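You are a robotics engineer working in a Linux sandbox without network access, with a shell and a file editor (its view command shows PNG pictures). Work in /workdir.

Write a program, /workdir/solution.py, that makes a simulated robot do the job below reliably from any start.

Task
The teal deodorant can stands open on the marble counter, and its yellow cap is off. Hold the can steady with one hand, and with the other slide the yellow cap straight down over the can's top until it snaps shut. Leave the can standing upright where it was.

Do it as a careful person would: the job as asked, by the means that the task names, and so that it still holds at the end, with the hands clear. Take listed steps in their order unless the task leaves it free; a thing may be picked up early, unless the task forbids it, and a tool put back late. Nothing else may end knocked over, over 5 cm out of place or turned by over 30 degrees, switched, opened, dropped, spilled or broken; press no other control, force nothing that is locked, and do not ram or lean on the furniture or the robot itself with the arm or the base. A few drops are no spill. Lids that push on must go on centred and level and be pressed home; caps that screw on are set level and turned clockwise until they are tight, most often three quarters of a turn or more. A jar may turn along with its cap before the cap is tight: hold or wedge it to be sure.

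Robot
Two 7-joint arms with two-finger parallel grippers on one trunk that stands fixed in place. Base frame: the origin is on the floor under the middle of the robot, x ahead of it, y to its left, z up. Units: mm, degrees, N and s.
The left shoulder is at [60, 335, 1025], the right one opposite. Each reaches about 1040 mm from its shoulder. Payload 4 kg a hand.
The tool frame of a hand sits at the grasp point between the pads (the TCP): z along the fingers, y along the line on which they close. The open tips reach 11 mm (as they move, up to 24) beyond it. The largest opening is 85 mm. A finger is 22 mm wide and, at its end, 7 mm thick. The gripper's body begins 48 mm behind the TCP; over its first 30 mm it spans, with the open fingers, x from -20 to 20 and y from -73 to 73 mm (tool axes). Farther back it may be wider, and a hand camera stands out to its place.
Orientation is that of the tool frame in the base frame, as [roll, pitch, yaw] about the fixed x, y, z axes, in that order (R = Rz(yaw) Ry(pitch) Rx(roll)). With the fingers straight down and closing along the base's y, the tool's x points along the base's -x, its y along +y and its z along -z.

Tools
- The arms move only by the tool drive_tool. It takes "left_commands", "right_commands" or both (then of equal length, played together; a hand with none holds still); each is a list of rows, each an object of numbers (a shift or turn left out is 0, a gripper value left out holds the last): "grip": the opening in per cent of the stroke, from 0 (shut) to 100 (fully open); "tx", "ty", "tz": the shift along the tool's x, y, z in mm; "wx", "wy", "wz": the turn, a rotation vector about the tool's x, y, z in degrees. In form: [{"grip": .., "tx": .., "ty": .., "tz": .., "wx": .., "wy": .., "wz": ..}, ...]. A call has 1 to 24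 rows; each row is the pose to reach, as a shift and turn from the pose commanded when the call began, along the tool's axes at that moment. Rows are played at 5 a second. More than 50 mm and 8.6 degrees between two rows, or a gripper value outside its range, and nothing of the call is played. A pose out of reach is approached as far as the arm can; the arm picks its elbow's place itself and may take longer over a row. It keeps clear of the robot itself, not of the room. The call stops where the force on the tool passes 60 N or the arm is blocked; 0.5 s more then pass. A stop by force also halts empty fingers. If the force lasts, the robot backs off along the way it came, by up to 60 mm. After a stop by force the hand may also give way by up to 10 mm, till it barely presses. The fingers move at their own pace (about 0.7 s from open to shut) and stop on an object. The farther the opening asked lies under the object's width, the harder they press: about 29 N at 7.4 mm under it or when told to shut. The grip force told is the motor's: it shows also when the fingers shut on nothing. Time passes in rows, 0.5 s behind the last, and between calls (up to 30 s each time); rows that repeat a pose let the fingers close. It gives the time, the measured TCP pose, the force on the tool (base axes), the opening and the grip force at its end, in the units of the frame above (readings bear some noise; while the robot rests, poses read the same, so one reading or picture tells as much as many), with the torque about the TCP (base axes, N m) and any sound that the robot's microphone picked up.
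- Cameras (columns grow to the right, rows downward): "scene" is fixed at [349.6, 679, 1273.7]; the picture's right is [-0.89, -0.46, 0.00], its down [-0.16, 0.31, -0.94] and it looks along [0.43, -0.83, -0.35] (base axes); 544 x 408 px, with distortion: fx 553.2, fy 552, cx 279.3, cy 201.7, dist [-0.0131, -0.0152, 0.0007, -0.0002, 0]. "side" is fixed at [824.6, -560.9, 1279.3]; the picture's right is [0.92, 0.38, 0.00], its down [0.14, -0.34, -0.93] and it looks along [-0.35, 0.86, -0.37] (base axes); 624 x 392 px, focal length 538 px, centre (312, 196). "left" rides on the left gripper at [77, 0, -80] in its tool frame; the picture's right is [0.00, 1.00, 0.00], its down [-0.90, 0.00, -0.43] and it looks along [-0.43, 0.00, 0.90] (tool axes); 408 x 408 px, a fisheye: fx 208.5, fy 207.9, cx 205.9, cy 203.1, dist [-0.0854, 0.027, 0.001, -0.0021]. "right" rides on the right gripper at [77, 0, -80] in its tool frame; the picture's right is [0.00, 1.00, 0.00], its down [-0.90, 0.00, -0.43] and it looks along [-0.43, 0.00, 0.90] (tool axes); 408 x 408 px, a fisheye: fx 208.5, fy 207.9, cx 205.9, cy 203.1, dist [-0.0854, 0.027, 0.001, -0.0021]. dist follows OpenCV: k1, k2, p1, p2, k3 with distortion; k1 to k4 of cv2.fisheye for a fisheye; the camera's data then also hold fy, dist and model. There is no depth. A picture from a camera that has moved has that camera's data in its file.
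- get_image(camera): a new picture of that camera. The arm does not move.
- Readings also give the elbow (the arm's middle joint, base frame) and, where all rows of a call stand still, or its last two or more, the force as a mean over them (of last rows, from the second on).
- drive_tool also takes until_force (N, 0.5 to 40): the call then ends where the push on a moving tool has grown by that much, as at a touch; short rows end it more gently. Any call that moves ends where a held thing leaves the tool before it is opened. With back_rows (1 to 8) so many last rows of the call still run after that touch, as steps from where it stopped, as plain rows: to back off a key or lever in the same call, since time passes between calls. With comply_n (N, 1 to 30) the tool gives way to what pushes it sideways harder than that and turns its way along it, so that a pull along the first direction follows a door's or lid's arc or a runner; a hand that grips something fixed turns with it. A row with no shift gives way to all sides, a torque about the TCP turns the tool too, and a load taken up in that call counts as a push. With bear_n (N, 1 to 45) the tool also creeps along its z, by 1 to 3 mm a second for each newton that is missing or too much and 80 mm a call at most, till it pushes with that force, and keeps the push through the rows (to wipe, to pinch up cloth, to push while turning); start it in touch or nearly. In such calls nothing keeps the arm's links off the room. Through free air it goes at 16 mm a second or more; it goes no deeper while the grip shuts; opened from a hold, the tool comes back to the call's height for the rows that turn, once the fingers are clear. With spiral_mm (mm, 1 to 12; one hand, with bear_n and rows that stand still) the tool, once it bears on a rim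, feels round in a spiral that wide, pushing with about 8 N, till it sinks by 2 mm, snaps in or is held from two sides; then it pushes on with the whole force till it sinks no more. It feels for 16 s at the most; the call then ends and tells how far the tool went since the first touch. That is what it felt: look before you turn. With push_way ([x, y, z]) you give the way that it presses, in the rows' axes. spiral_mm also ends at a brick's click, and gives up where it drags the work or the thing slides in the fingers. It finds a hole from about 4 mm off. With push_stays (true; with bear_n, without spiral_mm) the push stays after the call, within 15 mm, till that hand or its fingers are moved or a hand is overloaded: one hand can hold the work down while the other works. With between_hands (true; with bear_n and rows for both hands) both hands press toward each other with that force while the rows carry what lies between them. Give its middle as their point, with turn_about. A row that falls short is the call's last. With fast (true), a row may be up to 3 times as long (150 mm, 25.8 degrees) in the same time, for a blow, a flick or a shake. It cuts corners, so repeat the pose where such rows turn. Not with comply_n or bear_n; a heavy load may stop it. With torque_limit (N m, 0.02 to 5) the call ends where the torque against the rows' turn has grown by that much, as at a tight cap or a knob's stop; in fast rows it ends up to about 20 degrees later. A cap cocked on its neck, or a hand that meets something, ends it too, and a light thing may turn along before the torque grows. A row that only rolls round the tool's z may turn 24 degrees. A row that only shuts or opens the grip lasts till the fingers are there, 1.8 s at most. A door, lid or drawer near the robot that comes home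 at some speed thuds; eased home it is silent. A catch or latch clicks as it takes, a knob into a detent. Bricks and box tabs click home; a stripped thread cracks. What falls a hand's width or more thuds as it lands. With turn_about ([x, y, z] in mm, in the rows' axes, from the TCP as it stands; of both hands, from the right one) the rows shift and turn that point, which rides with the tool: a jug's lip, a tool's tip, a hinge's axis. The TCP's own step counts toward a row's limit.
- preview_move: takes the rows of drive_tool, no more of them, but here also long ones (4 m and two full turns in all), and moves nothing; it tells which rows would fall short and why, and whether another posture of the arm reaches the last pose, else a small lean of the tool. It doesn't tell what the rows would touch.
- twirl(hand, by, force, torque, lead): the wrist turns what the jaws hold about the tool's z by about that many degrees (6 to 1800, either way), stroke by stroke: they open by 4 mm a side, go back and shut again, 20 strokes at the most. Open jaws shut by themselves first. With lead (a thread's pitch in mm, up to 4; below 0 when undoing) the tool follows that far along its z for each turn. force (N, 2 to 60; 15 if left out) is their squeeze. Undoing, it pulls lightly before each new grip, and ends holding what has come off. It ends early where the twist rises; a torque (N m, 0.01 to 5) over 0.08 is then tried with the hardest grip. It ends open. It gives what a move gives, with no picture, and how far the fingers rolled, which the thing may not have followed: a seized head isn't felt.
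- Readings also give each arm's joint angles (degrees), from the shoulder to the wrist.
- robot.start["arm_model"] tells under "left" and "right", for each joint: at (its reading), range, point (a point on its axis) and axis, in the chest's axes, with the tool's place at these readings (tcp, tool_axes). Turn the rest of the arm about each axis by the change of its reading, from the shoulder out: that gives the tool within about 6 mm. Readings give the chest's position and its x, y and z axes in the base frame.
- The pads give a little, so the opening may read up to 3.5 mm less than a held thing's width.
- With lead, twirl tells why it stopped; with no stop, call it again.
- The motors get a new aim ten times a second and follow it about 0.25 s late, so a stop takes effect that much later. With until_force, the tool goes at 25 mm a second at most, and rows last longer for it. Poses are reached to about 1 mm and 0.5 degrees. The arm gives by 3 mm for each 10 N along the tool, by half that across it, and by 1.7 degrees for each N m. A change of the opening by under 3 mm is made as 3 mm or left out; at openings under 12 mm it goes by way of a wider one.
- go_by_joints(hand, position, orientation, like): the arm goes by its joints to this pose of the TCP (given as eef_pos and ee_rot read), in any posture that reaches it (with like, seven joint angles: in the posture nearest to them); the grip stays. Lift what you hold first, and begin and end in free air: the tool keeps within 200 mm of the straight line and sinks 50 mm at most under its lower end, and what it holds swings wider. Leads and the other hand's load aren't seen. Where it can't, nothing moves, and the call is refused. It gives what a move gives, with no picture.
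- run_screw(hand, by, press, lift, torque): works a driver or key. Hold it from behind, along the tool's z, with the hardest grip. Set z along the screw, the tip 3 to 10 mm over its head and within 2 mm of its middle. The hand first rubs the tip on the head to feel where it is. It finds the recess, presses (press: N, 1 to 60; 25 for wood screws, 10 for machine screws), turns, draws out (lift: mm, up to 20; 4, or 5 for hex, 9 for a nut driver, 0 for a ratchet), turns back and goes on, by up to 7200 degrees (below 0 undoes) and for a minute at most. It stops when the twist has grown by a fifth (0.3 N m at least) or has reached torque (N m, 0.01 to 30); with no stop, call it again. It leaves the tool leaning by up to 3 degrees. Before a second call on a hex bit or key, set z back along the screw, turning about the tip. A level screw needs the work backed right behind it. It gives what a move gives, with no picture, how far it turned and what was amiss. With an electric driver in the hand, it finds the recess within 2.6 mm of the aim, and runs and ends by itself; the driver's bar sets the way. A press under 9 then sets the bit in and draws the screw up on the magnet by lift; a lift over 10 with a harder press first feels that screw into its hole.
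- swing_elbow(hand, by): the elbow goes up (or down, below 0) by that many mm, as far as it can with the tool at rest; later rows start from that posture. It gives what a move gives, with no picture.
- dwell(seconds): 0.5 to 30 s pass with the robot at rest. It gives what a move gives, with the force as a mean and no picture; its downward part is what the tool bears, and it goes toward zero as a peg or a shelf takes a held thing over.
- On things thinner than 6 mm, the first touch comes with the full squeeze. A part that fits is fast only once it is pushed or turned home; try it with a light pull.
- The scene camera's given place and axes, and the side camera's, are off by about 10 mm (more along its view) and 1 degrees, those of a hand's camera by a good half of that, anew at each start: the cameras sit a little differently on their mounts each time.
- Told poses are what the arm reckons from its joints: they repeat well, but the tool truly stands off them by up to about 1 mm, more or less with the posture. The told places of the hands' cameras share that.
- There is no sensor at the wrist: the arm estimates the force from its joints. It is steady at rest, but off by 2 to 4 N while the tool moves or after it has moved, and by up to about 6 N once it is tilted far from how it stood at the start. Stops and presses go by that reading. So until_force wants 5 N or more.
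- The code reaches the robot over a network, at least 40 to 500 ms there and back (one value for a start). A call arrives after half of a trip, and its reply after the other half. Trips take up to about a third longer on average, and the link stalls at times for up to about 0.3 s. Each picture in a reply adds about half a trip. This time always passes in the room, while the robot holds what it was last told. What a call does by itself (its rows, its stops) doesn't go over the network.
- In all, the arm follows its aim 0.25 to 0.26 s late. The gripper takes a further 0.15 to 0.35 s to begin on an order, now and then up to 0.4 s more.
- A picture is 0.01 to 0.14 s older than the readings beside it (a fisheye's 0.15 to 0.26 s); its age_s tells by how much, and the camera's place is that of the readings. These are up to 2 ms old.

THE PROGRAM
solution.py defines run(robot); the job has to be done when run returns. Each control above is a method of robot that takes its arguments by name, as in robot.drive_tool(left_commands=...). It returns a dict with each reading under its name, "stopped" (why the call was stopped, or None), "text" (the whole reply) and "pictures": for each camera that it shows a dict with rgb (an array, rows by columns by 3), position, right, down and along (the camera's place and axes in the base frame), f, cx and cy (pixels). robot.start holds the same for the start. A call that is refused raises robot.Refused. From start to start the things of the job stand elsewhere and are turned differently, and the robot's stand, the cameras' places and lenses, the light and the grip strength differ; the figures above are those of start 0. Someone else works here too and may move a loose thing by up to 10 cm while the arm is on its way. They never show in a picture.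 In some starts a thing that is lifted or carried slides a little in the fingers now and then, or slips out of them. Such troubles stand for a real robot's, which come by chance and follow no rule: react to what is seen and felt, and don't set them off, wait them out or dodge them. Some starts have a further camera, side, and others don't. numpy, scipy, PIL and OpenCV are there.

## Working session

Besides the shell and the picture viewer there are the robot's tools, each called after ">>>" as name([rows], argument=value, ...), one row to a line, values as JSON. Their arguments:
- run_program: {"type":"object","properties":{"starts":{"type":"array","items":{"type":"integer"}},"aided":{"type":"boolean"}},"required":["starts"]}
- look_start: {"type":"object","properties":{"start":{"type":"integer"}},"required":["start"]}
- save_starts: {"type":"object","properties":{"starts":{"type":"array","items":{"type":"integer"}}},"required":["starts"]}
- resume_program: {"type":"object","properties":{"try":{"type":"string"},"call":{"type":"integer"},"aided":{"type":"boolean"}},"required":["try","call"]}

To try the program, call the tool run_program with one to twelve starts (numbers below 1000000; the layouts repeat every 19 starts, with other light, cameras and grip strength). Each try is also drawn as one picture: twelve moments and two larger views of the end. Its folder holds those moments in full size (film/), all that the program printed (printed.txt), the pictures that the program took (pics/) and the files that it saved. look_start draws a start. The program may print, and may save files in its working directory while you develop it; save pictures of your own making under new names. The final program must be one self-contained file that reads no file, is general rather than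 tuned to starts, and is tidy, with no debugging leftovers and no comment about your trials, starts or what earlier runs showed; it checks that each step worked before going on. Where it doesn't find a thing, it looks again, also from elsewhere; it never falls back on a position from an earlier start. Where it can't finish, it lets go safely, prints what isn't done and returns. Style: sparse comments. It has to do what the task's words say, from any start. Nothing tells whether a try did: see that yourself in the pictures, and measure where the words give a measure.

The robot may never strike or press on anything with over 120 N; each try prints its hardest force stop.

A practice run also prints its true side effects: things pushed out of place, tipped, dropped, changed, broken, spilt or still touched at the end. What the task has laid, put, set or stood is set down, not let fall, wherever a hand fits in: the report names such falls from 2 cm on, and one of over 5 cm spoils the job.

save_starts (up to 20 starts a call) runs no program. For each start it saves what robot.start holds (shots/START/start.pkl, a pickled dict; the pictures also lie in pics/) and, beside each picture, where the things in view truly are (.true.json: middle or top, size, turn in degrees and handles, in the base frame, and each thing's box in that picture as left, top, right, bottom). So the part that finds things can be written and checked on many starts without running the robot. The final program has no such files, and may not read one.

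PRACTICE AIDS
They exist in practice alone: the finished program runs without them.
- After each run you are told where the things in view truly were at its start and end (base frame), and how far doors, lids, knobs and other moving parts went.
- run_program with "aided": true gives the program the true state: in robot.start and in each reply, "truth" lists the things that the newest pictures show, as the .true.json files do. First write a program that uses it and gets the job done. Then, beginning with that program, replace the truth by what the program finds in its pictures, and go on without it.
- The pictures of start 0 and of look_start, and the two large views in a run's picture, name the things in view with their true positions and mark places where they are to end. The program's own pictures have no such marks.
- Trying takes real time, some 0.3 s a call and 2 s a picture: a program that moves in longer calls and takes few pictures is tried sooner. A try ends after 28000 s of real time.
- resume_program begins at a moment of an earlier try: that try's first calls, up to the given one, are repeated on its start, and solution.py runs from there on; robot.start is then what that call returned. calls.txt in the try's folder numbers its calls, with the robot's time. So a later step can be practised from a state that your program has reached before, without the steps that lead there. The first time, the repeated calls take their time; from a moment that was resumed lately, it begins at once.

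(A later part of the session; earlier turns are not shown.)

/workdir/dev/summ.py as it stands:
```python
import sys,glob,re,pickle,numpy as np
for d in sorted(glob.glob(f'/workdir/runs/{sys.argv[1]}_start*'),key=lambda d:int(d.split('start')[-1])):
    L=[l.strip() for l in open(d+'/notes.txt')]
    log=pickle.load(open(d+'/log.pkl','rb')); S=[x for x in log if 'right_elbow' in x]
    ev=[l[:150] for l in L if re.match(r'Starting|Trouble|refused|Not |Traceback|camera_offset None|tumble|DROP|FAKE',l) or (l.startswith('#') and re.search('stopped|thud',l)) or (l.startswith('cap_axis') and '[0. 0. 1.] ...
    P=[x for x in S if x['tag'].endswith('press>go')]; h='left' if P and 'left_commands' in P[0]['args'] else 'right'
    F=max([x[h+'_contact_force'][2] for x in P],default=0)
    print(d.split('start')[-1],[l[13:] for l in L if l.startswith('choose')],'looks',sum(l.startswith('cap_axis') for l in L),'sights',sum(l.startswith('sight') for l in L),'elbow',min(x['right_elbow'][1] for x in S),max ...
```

>>> run_program(starts=[2,3,5,7,9,10,13,17], aided=true)

```text
start 2: the program ran to its end; ended at 337 s after 208 calls; force stops 0; side effects: none; picture: runs/015_start2/film.png
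truly, at the start (base frame, mm): deodorant can middle [802.0, 63.0, 877.0], turned -123.0 degrees
truly, at the end (base frame, mm): deodorant can middle [802.0, 63.0, 877.0], turned -122.0 degrees; lid middle [802.0, 63.0, 944.0], turned 106.0 degrees; rust remover trigger middle [983.0, -49.0, 1025.0], turned to -0.0 degrees (shut 0.0, open 20.0); rust remover middle [975.0, -85.0, 935.0], turned -102.0 degrees; surface cleaner trigger middle [1011.0, -185.0, 1025.0], turned to -0.0 degrees (shut 0.0, open 20.0); surface cleaner middle [1000.0, -220.0, 935.0], turned -108.0 degrees; glass cleaner trigger middle [1019.0, -329.0, 1025.0], turned to -0.0 degrees (shut 0.0, open 20.0); glass cleaner middle [1000.0, -360.0, 935.0], turned -122.0 degrees
truly, parts that move: room lights switch turns from -5 (shut) to 5 (open) degrees: 5 at the start, 5 to 5 on the way, 5 at the end; basin downlight switch turns from -5 (shut) to 5 (open) degrees: 5 at the start, 5 to 5 on the way, 5 at the end; glass cleaner trigger turns from 0 (shut) to 20 (open) degrees: -0 at the start, -0 to -0 on the way, -0 at the end; rust remover trigger turns from 0 (shut) to 20 (open) degrees: -0 at the start, -0 to -0 on the way, -0 at the end; surface cleaner trigger turns from 0 (shut) to 20 (open) degrees: -0 at the start, -0 to -0 on the way, -0 at the end; top drawer unit drawer slides from 0 (shut) to 333 (open) mm: 0 at the start, 0 to 0 on the way, 0 at the end; second drawer unit drawer slides from 0 (shut) to 333 (open) mm: 0 at the start, 0 to 0 on the way, 0 at the end; right towel ring turns from 0 (shut) to 90 (open) degrees: 0 at the start, 0 to 0 on the way, 0 at the end
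Done: the cap has snapped shut.

start 3: the program ran to its end; ended at 109 s after 99 calls; force stops 0; side effects: none; picture: runs/015_start3/film.png
truly, at the start (base frame, mm): deodorant can middle [799.0, 169.0, 877.0], turned -11.0 degrees
truly, at the end (base frame, mm): deodorant can middle [799.0, 169.0, 877.0], turned -11.0 degrees; lid middle [808.0, 102.0, 824.0], turned -91.0 degrees
truly, parts that move: room lights switch turns from -5 (shut) to 5 (open) degrees: 5 at the start, 5 to 5 on the way, 5 at the end; basin downlight switch turns from -5 (shut) to 5 (open) degrees: 5 at the start, 5 to 5 on the way, 5 at the end; glass cleaner trigger turns from 0 (shut) to 20 (open) degrees: -0 at the start, -0 to -0 on the way, -0 at the end; surface cleaner trigger turns from 0 (shut) to 20 (open) degrees: -0 at the start, -0 to -0 on the way, -0 at the end; rust remover trigger turns from 0 (shut) to 20 (open) degrees: -0 at the start, -0 to -0 on the way, -0 at the end; top drawer unit drawer slides from 0 (shut) to 333 (open) mm: 0 at the start, 0 to 0 on the way, 0 at the end; second drawer unit drawer slides from 0 (shut) to 333 (open) mm: 0 at the start, 0 to 0 on the way, 0 at the end
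Not done: the cap isn't on the can.

start 5: the program ran to its end; ended at 97 s after 76 calls; force stops 0; side effects: deodorant can/cap on the floor; picture: runs/015_start5/film.png
truly, at the start (base frame, mm): deodorant can middle [668.0, 32.0, 877.0], turned 4.0 degrees
truly, at the end (base frame, mm): deodorant can middle [668.0, 31.0, 877.0], turned 3.0 degrees; glass cleaner trigger middle [969.0, -329.0, 1025.0], turned to -0.0 degrees (shut 0.0, open 20.0); surface cleaner trigger middle [961.0, -185.0, 1025.0], turned to -0.0 degrees (shut 0.0, open 20.0); surface cleaner middle [950.0, -220.0, 935.0], turned -108.0 degrees; glass cleaner middle [950.0, -360.0, 935.0], turned -122.0 degrees; rust remover trigger middle [933.0, -49.0, 1025.0], turned to -0.0 degrees (shut 0.0, open 20.0); rust remover middle [925.0, -85.0, 935.0], turned -102.0 degrees
truly, parts that move: glass cleaner trigger turns from 0 (shut) to 20 (open) degrees: -0 at the start, -0 to -0 on the way, -0 at the end; basin downlight switch turns from -5 (shut) to 5 (open) degrees: 5 at the start, 5 to 5 on the way, 5 at the end; room lights switch turns from -5 (shut) to 5 (open) degrees: 5 at the start, 5 to 5 on the way, 5 at the end; surface cleaner trigger turns from 0 (shut) to 20 (open) degrees: -0 at the start, -0 to -0 on the way, -0 at the end; rust remover trigger turns from 0 (shut) to 20 (open) degrees: -0 at the start, -0 to -0 on the way, -0 at the end; top drawer unit drawer slides from 0 (shut) to 333 (open) mm: 0 at the start, 0 to 0 on the way, 0 at the end; second drawer unit drawer slides from 0 (shut) to 333 (open) mm: 0 at the start, 0 to 0 on the way, 0 at the end
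Not done: the cap isn't in sight on the counter.

start 7: the program ran to its end; ended at 272 s after 220 calls; force stops 0; side effects: none; picture: runs/015_start7/film.png
truly, at the start (base frame, mm): deodorant can middle [733.0, 41.0, 877.0], turned -141.0 degrees
truly, at the end (base frame, mm): deodorant can middle [733.0, 41.0, 877.0], turned -141.0 degrees; lid middle [733.0, 41.0, 944.0], turned -97.0 degrees; rust remover trigger middle [883.0, -49.0, 1025.0], turned to -0.0 degrees (shut 0.0, open 20.0); rust remover middle [875.0, -85.0, 935.0], turned -102.0 degrees; surface cleaner trigger middle [911.0, -185.0, 1025.0], turned to -0.0 degrees (shut 0.0, open 20.0); surface cleaner middle [900.0, -220.0, 935.0], turned -108.0 degrees; glass cleaner trigger middle [919.0, -329.0, 1025.0], turned to -0.0 degrees (shut 0.0, open 20.0); glass cleaner middle [900.0, -360.0, 935.0], turned -122.0 degrees; sponge middle [1020.0, -130.0, 816.0]
truly, parts that move: basin downlight switch turns from -5 (shut) to 5 (open) degrees: 5 at the start, 5 to 5 on the way, 5 at the end; room lights switch turns from -5 (shut) to 5 (open) degrees: 5 at the start, 5 to 5 on the way, 5 at the end; surface cleaner trigger turns from 0 (shut) to 20 (open) degrees: -0 at the start, -0 to -0 on the way, -0 at the end; rust remover trigger turns from 0 (shut) to 20 (open) degrees: -0 at the start, -0 to -0 on the way, -0 at the end; glass cleaner trigger turns from 0 (shut) to 20 (open) degrees: -0 at the start, -0 to -0 on the way, -0 at the end; top drawer unit drawer slides from 0 (shut) to 333 (open) mm: 0 at the start, 0 to 0 on the way, 0 at the end; second drawer unit drawer slides from 0 (shut) to 333 (open) mm: 0 at the start, 0 to 0 on the way,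 0 at the end
Done: the cap has snapped shut.

start 9: the program ran to its end; ended at 204 s after 134 calls; force stops 0; side effects: none; picture: runs/015_start9/film.png
truly, at the start (base frame, mm): deodorant can middle [749.0, 245.0, 877.0], turned -3.0 degrees; lid middle [760.0, -30.0, 821.0], turned -90.0 degrees
truly, at the end (base frame, mm): deodorant can middle [749.0, 245.0, 877.0], turned -3.0 degrees; lid middle [805.0, 247.0, 824.0], turned 157.0 degrees; surface cleaner trigger middle [961.0, -135.0, 1025.0], turned to -0.0 degrees (shut 0.0, open 20.0); rust remover trigger middle [933.0, 1.0, 1025.0], turned to -0.0 degrees (shut 0.0, open 20.0); glass cleaner trigger middle [969.0, -279.0, 1025.0], turned to -0.0 degrees (shut 0.0, open 20.0); surface cleaner middle [950.0, -170.0, 935.0], turned -108.0 degrees; rust remover middle [925.0, -35.0, 935.0], turned -102.0 degrees; glass cleaner middle [950.0, -310.0, 935.0], turned -122.0 degrees
truly, parts that move: basin downlight switch turns from -5 (shut) to 5 (open) degrees: 5 at the start, 5 to 5 on the way, 5 at the end; room lights switch turns from -5 (shut) to 5 (open) degrees: 5 at the start, 5 to 5 on the way, 5 at the end; glass cleaner trigger turns from 0 (shut) to 20 (open) degrees: -0 at the start, -0 to -0 on the way, -0 at the end; rust remover trigger turns from 0 (shut) to 20 (open) degrees: -0 at the start, -0 to -0 on the way, -0 at the end; surface cleaner trigger turns from 0 (shut) to 20 (open) degrees: -0 at the start, -0 to -0 on the way, -0 at the end
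Not done: the cap isn't on the can.

start 10: the program ran to its end; ended at 142 s after 100 calls; force stops 0; side effects: none; picture: runs/015_start10/film.png
truly, at the start (base frame, mm): deodorant can middle [873.0, 79.0, 877.0], turned 129.0 degrees
truly, at the end (base frame, mm): deodorant can middle [874.0, 79.0, 877.0], turned 129.0 degrees; room lights switch middle [654.0, -698.0, 1200.0], turned to 5.0 degrees (shut -5.0, open 5.0); basin downlight switch middle [740.0, -698.0, 1200.0], turned to 5.0 degrees (shut -5.0, open 5.0)
truly, parts that move: room lights switch turns from -5 (shut) to 5 (open) degrees: 5 at the start, 5 to 5 on the way, 5 at the end; basin downlight switch turns from -5 (shut) to 5 (open) degrees: 5 at the start, 5 to 5 on the way, 5 at the end; glass cleaner trigger turns from 0 (shut) to 20 (open) degrees: -0 at the start, -0 to -0 on the way, -0 at the end; rust remover trigger turns from 0 (shut) to 20 (open) degrees: -0 at the start, -0 to -0 on the way, -0 at the end; surface cleaner trigger turns from 0 (shut) to 20 (open) degrees: -0 at the start, -0 to -0 on the way, -0 at the end; top drawer unit drawer slides from 0 (shut) to 333 (open) mm: 0 at the start, 0 to 0 on the way, 0 at the end; second drawer unit drawer slides from 0 (shut) to 333 (open) mm: 0 at the start, 0 to 0 on the way, 0 at the end
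Not done: the cap isn't on the can.

start 13: the program ran to its end; ended at 95 s after 75 calls; force stops 0; side effects: deodorant can/cap on the floor; picture: runs/015_start13/film.png
truly, at the start (base frame, mm): deodorant can middle [595.0, 301.0, 877.0], turned 78.0 degrees
truly, at the end (base frame, mm): deodorant can middle [595.0, 301.0, 877.0], turned 78.0 degrees; glass cleaner trigger middle [919.0, -279.0, 1025.0], turned to -0.0 degrees (shut 0.0, open 20.0); glass cleaner middle [900.0, -310.0, 935.0], turned -122.0 degrees; surface cleaner trigger middle [911.0, -135.0, 1025.0], turned to -0.0 degrees (shut 0.0, open 20.0); surface cleaner middle [900.0, -170.0, 935.0], turned -108.0 degrees; rust remover trigger middle [883.0, 1.0, 1025.0], turned to -0.0 degrees (shut 0.0, open 20.0); rust remover middle [875.0, -35.0, 935.0], turned -102.0 degrees; basin downlight switch middle [640.0, -698.0, 1200.0], turned to 5.0 degrees (shut -5.0, open 5.0); top drawer unit drawer middle [732.0, -213.0, 657.0], slid to 0.0 (shut 0.0, open 333.0)
truly, parts that move: basin downlight switch turns from -5 (shut) to 5 (open) degrees: 5 at the start, 5 to 5 on the way, 5 at the end; glass cleaner trigger turns from 0 (shut) to 20 (open) degrees: -0 at the start, -0 to -0 on the way, -0 at the end; surface cleaner trigger turns from 0 (shut) to 20 (open) degrees: -0 at the start, -0 to -0 on the way, -0 at the end; room lights switch turns from -5 (shut) to 5 (open) degrees: 5 at the start, 5 to 5 on the way, 5 at the end; rust remover trigger turns from 0 (shut) to 20 (open) degrees: -0 at the start, -0 to -0 on the way, -0 at the end; top drawer unit drawer slides from 0 (shut) to 333 (open) mm: 0 at the start, 0 to 0 on the way, 0 at the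 end; second drawer unit drawer slides from 0 (shut) to 333 (open) mm: 0 at the start, 0 to 0 on the way, 0 at the end
Not done: the cap isn't in sight on the counter.

start 17: the program ran to its end; ended at 119 s after 70 calls; force stops 0; side effects: none; picture: runs/015_start17/film.png
truly, at the start (base frame, mm): deodorant can middle [854.0, 205.0, 877.0], turned -124.0 degrees
truly, at the end (base frame, mm): deodorant can middle [855.0, 205.0, 877.0], turned -125.0 degrees; glass cleaner trigger middle [969.0, -329.0, 1025.0], turned to -0.0 degrees (shut 0.0, open 20.0); surface cleaner trigger middle [961.0, -185.0, 1025.0], turned to -0.0 degrees (shut 0.0, open 20.0); surface cleaner middle [950.0, -220.0, 935.0], turned -108.0 degrees; glass cleaner middle [950.0, -360.0, 935.0], turned -122.0 degrees; rust remover trigger middle [933.0, -49.0, 1025.0], turned to -0.0 degrees (shut 0.0, open 20.0); rust remover middle [925.0, -85.0, 935.0], turned -102.0 degrees
truly, parts that move: glass cleaner trigger turns from 0 (shut) to 20 (open) degrees: -0 at the start, -0 to -0 on the way, -0 at the end; basin downlight switch turns from -5 (shut) to 5 (open) degrees: 5 at the start, 5 to 5 on the way, 5 at the end; room lights switch turns from -5 (shut) to 5 (open) degrees: 5 at the start, 5 to 5 on the way, 5 at the end; surface cleaner trigger turns from 0 (shut) to 20 (open) degrees: -0 at the start, -0 to -0 on the way, -0 at the end; rust remover trigger turns from 0 (shut) to 20 (open) degrees: -0 at the start, -0 to -0 on the way, -0 at the end; top drawer unit drawer slides from 0 (shut) to 333 (open) mm: 0 at the start, 0 to 0 on the way, 0 at the end; second drawer unit drawer slides from 0 (shut) to 333 (open) mm: 0 at the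 start, 0 to 0 on the way, 0 at the end; pop-up waste slides from 0 (shut) to 11 (open) mm: -0 at the start, -0 to -0 on the way, -0 at the end
Not done: the cap isn't in sight on the counter.
```

```bash
cd /workdir/dev && python summ.py 015 | grep -v thud
```

```text
2 ['right True', 'left True'] looks 5 sights 4 elbow -679.0 430.1 press 7 13.6  
      DROP 950 ([699.0, -186.0, 824.0], 90) 
      Starting over: the cap doesn't sit on the can. 
      cap_axis [0.3 0.9 0. ] True 
      tumble_cap right 
      cap_axis [-0. -0. -1.] True 
      tumble_cap left 
      cap_axis [-1.   0.2  0. ] True 
      tumble_cap left
3 ['right True'] looks 10 sights 0 elbow -426.2 485.0 press 0 0  
      DROP 918 ([808.0, 102.0, 824.0], 90) 
      Starting over: the cap doesn't sit on the can. 
      cap_axis [1. 0. 0.] True 
      Starting over: the hand has no room to take the cap. 
      cap_axis [ 1.  -0.2  0. ] True 
      Starting over: the hand has no room to take the cap. 
      cap_axis [1. 0. 0.] True 
      Starting over: the hand has no room to take the cap. 
      cap_axis [ 1.  -0.2  0. ] True 
      Starting over: the hand has no room to take the cap. 
      cap_axis [ 1.  -0.2  0. ] True 
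      Starting over: the hand has no room to take the cap. 
      cap_axis [ 1.  -0.2  0. ] True 
      Starting over: the hand has no room to take the cap. 
      cap_axis [1. 0. 0.] True 
      Starting over: the hand has no room to take the cap. 
      cap_axis [ 1.  -0.2  0. ] True 
      Starting over: the hand has no room to take the cap. 
      cap_axis [ 1.  -0.2  0. ] True 
      Starting over: the hand has no room to take the cap. 
      Not done: the cap isn't on the can.
5 ['right True'] looks 5 sights 0 elbow -427.0 424.1 press 0 0  
      DROP 1011 [] 
      Starting over: the cap doesn't sit on the can. 
      Not done: the cap isn't in sight on the counter.
7 ['right True', 'right True'] looks 6 sights 4 elbow -443.1 439.0 press 6 7.0  
      DROP 944 ([660.0, 8.0, 828.0], 78) 
      Starting over: the cap doesn't sit on the can. 
      cap_axis [0.6 0.8 0. ] True 
      tumble_cap right 
      cap_axis [-0. -0. -1.] True 
      #103 drive_tool tumble_cap>carry>move>go 131.9 stopped in row 13 (left hand): the held thing left the tool; the commanded pose is now the measured one 
      Starting over: the left hand was stopped in row 13 (left hand): the held thing left the tool; the commanded pose is now the measured one. 
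      cap_axis [-0. -0. -1.] True 
      tumble_cap right 
      cap_axis [-1.  -0.2  0. ] True 
      tumble_cap right
9 ['right True'] looks 18 sights 0 elbow -425.0 531.0 press 0 0  
      DROP 966 ([805.0, 247.0, 824.0], 90) 
      Starting over: the cap doesn't sit on the can. 
      cap_axis [-0.3 -0.9  0. ] False 
      cap_axis [-0.3 -0.9  0. ] True 
      Starting over: the hand has no room to take the cap. 
      cap_axis [-0.3 -0.9  0. ] False 
      cap_axis [-0.3 -0.9  0. ] True 
      Starting over: the hand has no room to take the cap. 
      cap_axis [-0.3 -0.9  0. ] False 
      cap_axis [-0.3 -0.9  0. ] True 
      Starting over: the hand has no room to take the cap. 
      cap_axis [-0.3 -0.9  0. ] False 
      cap_axis [-0.3 -0.9  0. ] True 
      Starting over: the hand has no room to take the cap. 
      cap_axis [-0.3 -0.9  0. ] True 
      Starting over: the hand has no room to take the cap. 
      cap_axis [-0.3 -0.9  0. ] False 
      cap_axis [-0.3 -0.9  0. ] True 
      Starting over: the hand has no room to take the cap. 
      cap_axis [-0.3 -0.9  0. ] False 
      cap_axis [-0.3 -0.9  0. ] True 
      Starting over: the hand has no room to take the cap. 
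      cap_axis [-0.3 -0.9  0. ] False 
      cap_axis [-0.3 -0.9  0. ] True 
      Starting over: the hand has no room to take the cap. 
      cap_axis [-0.3 -0.9  0. ] False 
      cap_axis [-0.3 -0.9  0. ] True 
      Starting over: the hand has no room to take the cap. 
      Not done: the cap isn't on the can.
10 ['right True'] looks 10 sights 0 elbow -425.1 453.0 press 0 0  
      DROP 900 ([824.0, 50.0, 829.0], 73) 
      Starting over: the cap doesn't sit on the can. 
      cap_axis [-0.3  0.9  0. ] True 
      Starting over: the hand has no room to take the cap. 
      cap_axis [-0.3  0.9  0. ] True 
      Starting over: the hand has no room to take the cap. 
      cap_axis [-0.3  0.9  0. ] True 
      Starting over: the hand has no room to take the cap. 
      cap_axis [-0.3  0.9  0. ] True 
      Starting over: the hand has no room to take the cap. 
      cap_axis [-0.3  0.9  0. ] True 
      Starting over: the hand has no room to take the cap. 
      cap_axis [-0.3  0.9  0. ] True 
      Starting over: the hand has no room to take the cap. 
      cap_axis [-0.3  0.9  0. ] True 
      Starting over: the hand has no room to take the cap. 
      cap_axis [-0.3  0.9  0. ] True 
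      Starting over: the hand has no room to take the cap. 
      cap_axis [-0.3  0.9  0. ] True 
      Starting over: the hand has no room to take the cap. 
      Not done: the cap isn't on the can.
13 ['right True'] looks 4 sights 0 elbow -425.9 622.9 press 0 0  
      DROP 917 [] 
      Starting over: the cap doesn't sit on the can. 
      Not done: the cap isn't in sight on the counter.
17 ['left False'] looks 4 sights 0 elbow -426.0 713.1 press 0 0  
      DROP 1010 ([1192.0, 295.0, 667.0], 87) 
      Starting over: the cap doesn't sit on the can. 
      Not done: the cap isn't in sight on the counter.
```

```bash
cd /workdir/dev; ls; cat mk.sh; wc -l vision.py motion.py; cat motion.py
```

```text
ba.py
e1.py
e2.py
e3.py
e4.py
e5.py
elb.py
kin.py
lib0.py
logger.py
m0.png
m12.png
m15.png
m18.png
m3.png
m6.png
m9.png
mh.png
mk.sh
mont.py
mont2.py
motion.py
motion_v1.py
motion_v2.py
ms.png
show.py
summ.py
t1.py
t10.py
t11.py
t12.py
t13.py
t14.py
t15.py
t16.py
t17.py
t18.py
t19.py
t2.py
t3.py
t4.py
t5.py
t6.py
t7.py
t8.py
t9.py
tr.py
trace.py
util.py
v.png
vision.py
vision_old.py
vision_v2.py
x_drop.py
x_drop2.py
x_faults.py
x_tumble.py
#!/bin/bash
cd /workdir/dev; if [ "$1" = final ]; then cat vision.py motion.py > ../solution.py; else cat vision.py motion.py logger.py > ../solution.py; fi
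  380 vision.py
  496 motion.py
  876 total


# ---------------------------------------------------------------- hands

WRIST = 309.0  # from the TCP back to the wrist's centre
STROKE = 85.0
CLEAR = COUNTER + 210.0  # at this height a hand, with the cap in it, passes over the can
CAP_GRASP, CAP_DIP = 27.0, 22.0
CAN_GRASP, CAN_DIP = 58.0, 5.0
SPREAD = 92.0  # between the headings of the two hands at the can
SQUEEZE = 34.0
HELD_GAP = (40.0, 52.0)
# The left hand's x, y, z, heading and dip; the right hand mirrors them.
LOOKOUTS = ((540.0, 330.0, 1060.0, -40.0, 20.0), (620.0, 170.0, 1080.0, -25.0, 22.0), (580.0, 290.0, 1070.0, -5.0, 20.0))


class Trouble(Exception):
    """A step has not worked."""


class DeadEnd(Trouble):
    """Trying again would not help."""


def frame(heading, dip, roll=0.0):
    """Tool axes with the fingers towards heading and dip degrees below level, the camera on top."""
    level = np.array([[0.0, 0.0, 1.0], [0.0, -1.0, 0.0], [1.0, 0.0, 0.0]])
    return Rotation.from_euler("ZYX", [heading, dip, roll], degrees=True).as_matrix() @ level


def ahead(heading):
    return frame(heading, 0.0)[:, 2]


def heading_of(way):
    return np.degrees(np.arctan2(way[1], way[0]))


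class Hand:
    def __init__(self, job, name):
        self.job, self.name = job, name
        self.side = 1 if name == "left" else -1
        self.shoulder = np.array([60.0, 335.0 * self.side, 1025.0])
        self.offset = np.zeros(3)  # of the camera from its told place, in tool axes
        self.white = None

    def reading(self, key):
        return np.array(self.job.readings[f"{self.name}_{key}"], float)

    @property
    def position(self):
        return self.reading("eef_pos")

    @property
    def axes(self):
        return Rotation.from_euler("xyz", self.reading("ee_rot"), degrees=True).as_matrix()

    @property
    def heading(self):
        return heading_of(np.cross(UP, self.axes[:, 1]))

    @property
    def holds(self):
        return HELD_GAP[0] < self.reading("finger_gap") < HELD_GAP[1]

    def drive(self, rows):
        return self.job.call("drive_tool", **{f"{self.name}_commands": rows})

    def go(self, position, axes, step):
        """Go in a straight line, easing in and out, at most step mm a row."""
        shift = (position - self.position) @ self.axes
        twist = Rotation.from_matrix(self.axes.T @ axes).as_rotvec(degrees=True)
        count = min(24, int(1.6 * max(np.linalg.norm(shift) / step, np.linalg.norm(twist) / 7.0)) + 1)
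        parts = (1 - np.cos(np.pi * np.arange(1, count + 1) / count)) / 2
        return self.drive([dict(zip(("tx", "ty", "tz", "wx", "wy", "wz"), map(float, np.r_[shift, twist] * part)))
                           for part in parts])

    def move(self, position, axes=None, step=40.0, slack=4.0):
        """Go through free air and make sure to arrive."""
        axes = self.axes if axes is None else axes
        for _ in range(3):
            stopped = self.go(position, axes, step)["stopped"]
            if stopped:
                raise Trouble(f"the {self.name} hand was {stopped}")
            off = np.linalg.norm(self.position - position)
            if off < 1.5 and Rotation.from_matrix(self.axes.T @ axes).magnitude() < 0.015:
                return
        if off > slack:
            raise Trouble(f"the {self.name} hand fell {off:.0f} mm short")

    def grip(self, opening):
        self.drive([{"grip": 100.0 * opening / STROKE}] * 3)

    def rise(self):
        if self.position[2] < CLEAR - 5:
            self.move(self.position * FLAT + CLEAR * UP, slack=25.0)

    def hover(self, place, heading):
        """Go behind and above a place, from where the hand sees it and comes down to it."""
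        back = np.clip(np.linalg.norm((place - self.shoulder) * FLAT) - 560, 50, 150)
        self.move(place * FLAT - back * ahead(heading) + CLEAR * UP, frame(heading, CAP_DIP), slack=25.0)

    def withdraw(self):
        """Let go, rise straight up and draw back with open fingers."""
        place, heading, gap = self.position, self.heading, self.reading("finger_gap")
        if gap > STROKE - 5 and place[2] > CLEAR - 30:
            return
        if gap < 63:
            self.grip(68.0)
        self.rise()
        self.hover(place, heading)
        self.grip(STROKE)

    def picture(self):
        return self.job.call("get_image", camera=self.name)["pictures"][self.name]

    def look(self):
        return View(self.picture(), self.axes @ self.offset, self.white)

    def lookout(self, number=0):
        x, y, z, heading, dip = LOOKOUTS[number]
        return np.array([x, y * self.side, z]), frame(heading * self.side, dip)

    def unfold(self):
        """Swing from the posture at rest to the lookout, the camera on top."""
        midway = np.array([680.0, 430.0 * self.side, 1125.0]), frame(16.0 * self.side, 35.0, 108.0 * self.side)
        for (position, axes), like in ((midway, [-10, 15, -5, 104, 48, 15, 55]),
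                                       (self.lookout(), [-40, 19, -5, 126, 93, -63, -42])):
            orientation = Rotation.from_matrix(axes).as_euler("xyz", degrees=True)
            with suppress(Trouble):
                self.job.call("go_by_joints", hand=self.name, position=position.tolist(),
                              orientation=orientation.tolist(), like=like)
        self.move(*self.lookout())

    def calibrate(self, earlier):
        picture = self.picture()
        self.white = View(picture).white
        offset = camera_offset([earlier, picture], self.position, self.axes)
        if offset is not None:
            self.offset = offset

    def strain(self, position, heading, dip):
        """How ill a pose suits this arm; from about 10 on it is hard to reach."""
        wrist = position - WRIST * frame(heading, dip)[:, 2]
        reach = np.linalg.norm(wrist - self.shoulder)
        sideways = wrist[1] - 150 * ahead(heading)[1]
        return ((max(reach - 620, 0) / 55) ** 4 + (max(345 - reach, 0) / 12) ** 2
                + (max(abs(sideways) - 500, 0) / 60) ** 2 + (max(-sideways - 530, 0) / 10) ** 2  # a wall is on the right
                + ((heading - heading_of(position - self.shoulder)) / 50) ** 2 + (max(abs(heading) - 50, 0) / 20) ** 2)


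def footprint(place, heading, half_width=75.0):
    """Points that cover, seen from above, a hand that has come to place along heading."""
    back = np.r_[-20:60:10, 60:450:25]
    width = np.interp(back, (-20, 5, 40), (half_width - 23, half_width - 19, half_width))
    side = width * np.linspace(-1, 1, 7)[:, None]
    return (place - back[:, None] * ahead(heading) + side[..., None] * ahead(heading + 90)).reshape(-1, 3)[:, :2]


def plan_pick(hand, cap, axis, obstacles):
    """The cost and the heading of the best way for this hand to take the cap by its wall, clear of these points."""
    return min((hand.strain(cap + CAP_GRASP * UP, heading, CAP_DIP)
                + (max(36 - cdist(footprint(cap, heading), obstacles).min(), 0) / 10) ** 3
                + abs(5 * axis @ ahead(heading + 90)) ** 3, heading)
               for heading in range(-85, 86, 5))


def plan_meeting(capper, holder, can):
    """The cost and the two headings of the best way for the hands to meet at the can."""
    headings = [(-capper.side * angle, capper.side * (SPREAD - angle)) for angle in range(0, 91, 3)]
    return min((capper.strain(can * FLAT + CLEAR * UP, over, CAP_DIP)
                + holder.strain(can + CAN_GRASP * UP, beside, CAN_DIP), over, beside) for over, beside in headings)


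# ---------------------------------------------------------------- the job

class Job:
    def __init__(self, robot):
        self.robot, self.readings = robot, dict(robot.start)
        self.hands = self.holder, self.capper = Hand(self, "left"), Hand(self, "right")
        self.can = self.cap = None  # places on the counter
        self.axis = UP  # of the cap as it rests there
        self.over = self.beside = self.pick = 0.0  # headings: capper at the can, holder at the can, capper at the cap
        self.held = False
        self.carried = None  # the cap's rim and axes in the capper's tool frame
        self.watched = None  # the rim as the capper's own camera saw it
        self.snapped = False

    @property
    def upright(self):
        return self.axis[2] > 0.5

    def call(self, control, **arguments):
        try:
            reply = getattr(self.robot, control)(**arguments)
        except self.robot.Refused as refusal:
            raise Trouble(f"{control} was refused ({refusal})") from refusal
        self.readings.update(reply)
        self.snapped |= any(line.startswith("heard") and "snap" in line for line in reply["text"].splitlines())
        return reply

    # looking

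    def search(self):
        """Find the can and the cap, from further lookouts if need be; gives the views."""
        views = []
        for number in range(len(LOOKOUTS)):
            for hand in self.hands:
                hand.move(*hand.lookout(number))
            views += [hand.look() for hand in self.hands]
            self.axis, sure = cap_axis(views)
            self.can, self.cap = find_can(views), find_cap(views, self.axis)
            if sure and self.can is not None and self.cap is not None:
                break
        if self.can is None or self.cap is None:
            raise DeadEnd(f"the {'can' if self.can is None else 'cap'} isn't in sight on the counter")
        return views

    def unmoved(self, wanted):
        """Look with both hands; tells whether the things that stand free are still where they were."""
        views = [hand.look() for hand in self.hands]
        same = True
        for name, place in (("can", None if self.held else find_can(views)),
                            ("cap", None if self.carried else find_cap(views, self.axis))):
            if place is not None:
                same &= np.linalg.norm(place - getattr(self, name)) < 15
                setattr(self, name, place)
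            elif name == wanted:
                raise Trouble(f"the {name} has gone out of sight")
        return same

    def cap_on_can(self):
        fits = [fit_outline(view, cap_shape(view), self.can + SEAT * UP, np.eye(3), (4, 4, 4, 0.05, 0.05, 0))
                for view in (self.capper.look(), self.holder.look())]
        return any(share > 0.6 and np.linalg.norm(rim - self.can - SEAT * UP) < 8 and axes[2, 2] > 0.985
                   for rim, axes, share in fits)

    # taking hold

    def obstacles(self, beside=None):
        """The can's footprint, with that of a hand at it along this heading."""
        can = (self.can + rings([(CAN_RADIUS, 0.0)], 16))[:, :2]
        return can if beside is None else np.vstack([can, footprint(self.can, beside, 62.0)])

    def choose_roles(self):
        """Settle which hand does what; tells whether the can may be held while the cap is taken."""
        plans = []
        for capper, holder in (self.hands[::-1], self.hands):
            cost, over, beside = plan_meeting(capper, holder, self.can)
            for can_first in (True, False):
                pick = plan_pick(capper, self.cap, UP, self.obstacles(beside if can_first else None))[0]
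                liking = 0.3 * (capper.side > 0) + 1.0 * (not can_first)
                plans.append((cost + pick + liking, capper, holder, over, beside, can_first))
        _, self.capper, self.holder, self.over, self.beside, can_first = min(plans, key=lambda plan: plan[0])
        return can_first

    def close_in(self, hand, name, height, axes):
        """Come to the thing along the fingers, looking on the way; draws back if something has been moved."""
        for back in (100.0, 50.0, 0.0):
            if not self.unmoved(name):
                hand.rise()
                return False
            hand.move(getattr(self, name) + height * UP - back * axes[:, 2], axes, 15.0 + back / 5)
        return True

    def hold_can(self):
        capper, holder = self.capper, self.holder
        for _ in range(4):
            _, self.over, self.beside = plan_meeting(capper, holder, self.can)
            if self.carried:
                self.bring_cap()
            else:
                capper.hover(self.can, self.over)
            holder.hover(self.can, self.beside)
            if self.close_in(holder, "can", CAN_GRASP, frame(self.beside, CAN_DIP)):
                break
        else:
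            raise Trouble("the can doesn't stay in place")
        if fit_can(holder.look(), self.can, 4.0, lowest=50.0)[1] < 0.3:
            raise Trouble("the can isn't between the fingers")
        holder.grip(SQUEEZE)
        if not holder.holds:
            raise Trouble("the fingers have missed the can")
        self.held = True
        sightings = [(view, *fit_can(view, self.can, 4.0, lowest=50.0)) for view in (holder.look(), capper.look())]
        if min(share for _, _, share in sightings) < 0.3:
            raise Trouble("the can doesn't stand upright in the fingers")
        self.can = merge([sighting[:2] for sighting in sightings])
        holder.offset = holder.offset + (self.can - sightings[0][1]) @ holder.axes

    def take_cap(self):
        capper = self.capper
        for _ in range(4):
            cost, self.pick = plan_pick(capper, self.cap, self.axis, self.obstacles(self.beside if self.held else None))
            if cost > (14 if self.held else 24):
                raise Trouble("the hand has no room to take the cap")
            capper.hover(self.cap, self.pick)
            if self.close_in(capper, "cap", CAP_GRASP, frame(self.pick, CAP_DIP)):
                break
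        else:
            raise Trouble("the cap doesn't stay in place")
        self.carried = (-CAP_GRASP * UP) @ capper.axes, capper.axes.T @ turn(np.radians(self.pick) * UP)
        if self.upright and np.linalg.norm(self.watch_cap() - self.carried[0]) > 8:
            raise Trouble("the cap isn't between the fingers")
        capper.grip(SQUEEZE)
        if not capper.holds:
            raise Trouble("the fingers have missed the cap")
        if self.upright:
            self.watched = self.watch_cap()

    # carrying

    def cap_pose(self):
        rim, axes = self.carried
        return self.capper.position + self.capper.axes @ rim, self.capper.axes @ axes

    def tool_for(self, rim, heading):
        """The tool's pose that has the carried cap level with its rim here."""
        axes = turn(np.radians(heading) * UP) @ self.carried[1].T
        return rim - axes @ self.carried[0], axes

    def watch_cap(self):
        """Where the carrying hand's camera sees the cap's rim, in the tool frame."""
        rim, _, share = fit_loose_cap(self.capper.look(), *self.cap_pose(), 0.0, lowest=35.0)
        if share < 0.35:
            raise Trouble("the cap isn't where the fingers should have it")
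        return (rim - self.capper.position) @ self.capper.axes

    def check_cap(self):
        """Make sure that the cap is still in the fingers, and follow it if it has slid."""
        if not self.capper.holds:
            raise Trouble("the cap has slipped out of the fingers")
        seen = self.watch_cap()
        slide = (seen - self.watched) * (1, 0, 1)
        if np.linalg.norm(slide) > 3:
            self.carried, self.watched = (self.carried[0] + slide, self.carried[1]), seen

    def carry(self, place, heading):
        """Carry the cap to over this place on the counter, low if nothing is in the way."""
        rim, now = self.cap_pose()[0], self.capper.heading
        swept = np.vstack([footprint(rim + part * (place - rim), now + part * (heading - now), 62.0)
                           for part in np.linspace(0, 1, 12)])
        free = cdist(swept, self.obstacles(self.beside if self.held else None)).min() > 15
        height = max(COUNTER + (25.0 if free else CAN_HEIGHT + 30), rim[2])
        for point, way in ((rim, now), (place, heading)):
            self.capper.move(*self.tool_for(point * FLAT + height * UP, way), 30.0, slack=10.0)

    def bring_cap(self):
        self.carry(self.can - 100 * ahead(self.over), self.over)

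    def tumble_cap(self, spots):
        """Tip a cap that doesn't stand on its rim a quarter turn forwards, on one of these free spots."""
        self.capper, self.holder = sorted(
            self.hands, key=lambda hand: plan_pick(hand, self.cap, self.axis, self.obstacles())[0])
        capper = self.capper
        spots = spots[np.abs(spots[:, 1] - self.can[1]) > 170]
        remote = np.linalg.norm(spots - capper.shoulder * FLAT - 655 * ahead(-12 * capper.side) - COUNTER * UP, axis=1)
        if remote.min(initial=np.inf) > 250:
            raise DeadEnd("the cap has tipped over, and there is no room to stand it up")
        spot = spots[remote.argmin()]
        heading = heading_of(spot - capper.shoulder)
        self.take_cap()
        self.carry(spot, heading)
        for height, dip in ((55.0, CAP_DIP), (55.0, 90.0), (34.0, 90.0)):
            capper.move(spot + height * UP, frame(heading, dip), 20.0)
        self.release_cap()

    # capping

    def sight_cap(self):
        """Measure the cap against the can with the holding hand's camera; gives its offset and its tilt."""
        self.check_cap()
        rim, axes, share = fit_loose_cap(self.holder.look(), *self.cap_pose(), 0.15, highest=16.0)
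        if share < 0.35:
            raise Trouble("the cap's rim isn't in sight over the can")
        in_tool = (rim - self.capper.position) @ self.capper.axes * (1, 0.5, 1)  # the pads centre the cap
        self.carried = in_tool, self.capper.axes.T @ axes
        rim, axes = self.cap_pose()
        return rim - self.can, np.degrees(np.arccos(min(axes[2, 2], 1.0)))

    def lower_cap(self):
        capper = self.capper
        capper.move(*self.tool_for(self.can + (CAN_HEIGHT + 16) * UP - 65 * ahead(self.over), self.over), 30.0)
        self.check_cap()
        for height in (CAN_HEIGHT + 16, CAN_HEIGHT + 4, SEAT + 9, SEAT + 4):  # between them the rim shows edge-on
            for _ in range(3):
                capper.go(*self.tool_for(self.can + height * UP, self.over), 18.0 if height > CAN_HEIGHT else 6.0)
                if self.snapped:
                    return
                off, tilt = self.sight_cap()
                error = max(np.linalg.norm(off[:2]) / 2.2, abs(off[2] - height) / 3, tilt / 3.2)
                if error < 1:
                    break
            if error > 1.8:
                raise Trouble("the cap doesn't go straight over the can")

    def press(self, limit, travel):
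        """Push straight down in small steps till the snap, the force limit or the end of the travel; then ease off."""
        capper = self.capper
        start, idle, told = capper.position[2], capper.reading("contact_force")[2], 0.0
        while not self.snapped and told < travel + 2 * limit:
            capper.go(capper.position - 3 * UP, capper.axes, 5.0)
            told += 3
            if capper.reading("contact_force")[2] - idle > limit or start - capper.position[2] > travel:
                break
        capper.go(capper.position + (told - (start - capper.position[2])) * UP, capper.axes, 5.0)

    def press_from_above(self):
        """Press the cap's top with the shut fingertips."""
        capper = self.capper
        axes = frame(self.over, CAP_DIP)
        above = self.can + (SEAT + CAP_HEIGHT + 12) * UP - axes @ (-11.0, 0.0, 20.0)
        capper.grip(0.0)
        capper.move(above * FLAT + CLEAR * UP, axes)
        capper.move(above, axes, 10.0)
        self.press(36.0, 22.0)
        capper.withdraw()

    def cap_can(self):
        self.snapped = False
        if self.choose_roles():
            self.hold_can()
            self.take_cap()
            self.bring_cap()
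        else:
            self.take_cap()
            self.hold_can()
        try:
            self.lower_cap()
            self.press(24.0, 11.0)
        except Trouble:
            if self.capper.holds:  # else it may have slipped onto the can
                raise
        self.release_cap()
        for _ in range(2):
            if not self.snapped and self.cap_on_can():
                self.press_from_above()
        self.release_can()
        if not self.cap_on_can():
            raise Trouble("the cap doesn't sit on the can")
        if not self.snapped:
            raise DeadEnd("the cap sits on the can, but no snap was heard")

    # letting go

    def release_cap(self):
        self.carried = None
        self.capper.withdraw()

    def release_can(self):
        self.held = False
        self.holder.withdraw()

    def let_go(self):
        """Free both hands; a cap that is still carried is stood where it was taken."""
        capper, holder = self.capper, self.holder
        if self.carried and capper.holds:
            if np.linalg.norm((capper.position - self.can)[:2]) < 40:
                capper.rise()
            self.release_can()
            holder.move(*holder.lookout())
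            self.carry(self.cap, self.pick)
            position, axes = self.tool_for(self.cap + UP, self.pick)
            position[2] = max(position[2], COUNTER + CAP_GRASP - 3)
            capper.move(position, axes, 20.0)
        self.release_cap()
        self.release_can()

    def work(self):
        for hand in self.hands:
            hand.unfold()
        for hand in self.hands:
            hand.calibrate(self.robot.start["pictures"][hand.name])
        for _ in range(10):
            try:
                self.let_go()
                views = self.search()
                if self.upright:
                    return self.cap_can()
                self.tumble_cap(free_spots(views[:2]))
            except DeadEnd:
                raise
            except Trouble as trouble:
                print(f"Starting over: {trouble}.")
        raise DeadEnd("the cap isn't on the can")


def run(robot):
    job = Job(robot)
    try:
        job.work()
        print("Done: the cap has snapped shut.")
    except Trouble as trouble:
        with suppress(Trouble):
            job.let_go()
        print(f"Not done: {trouble}.")
```

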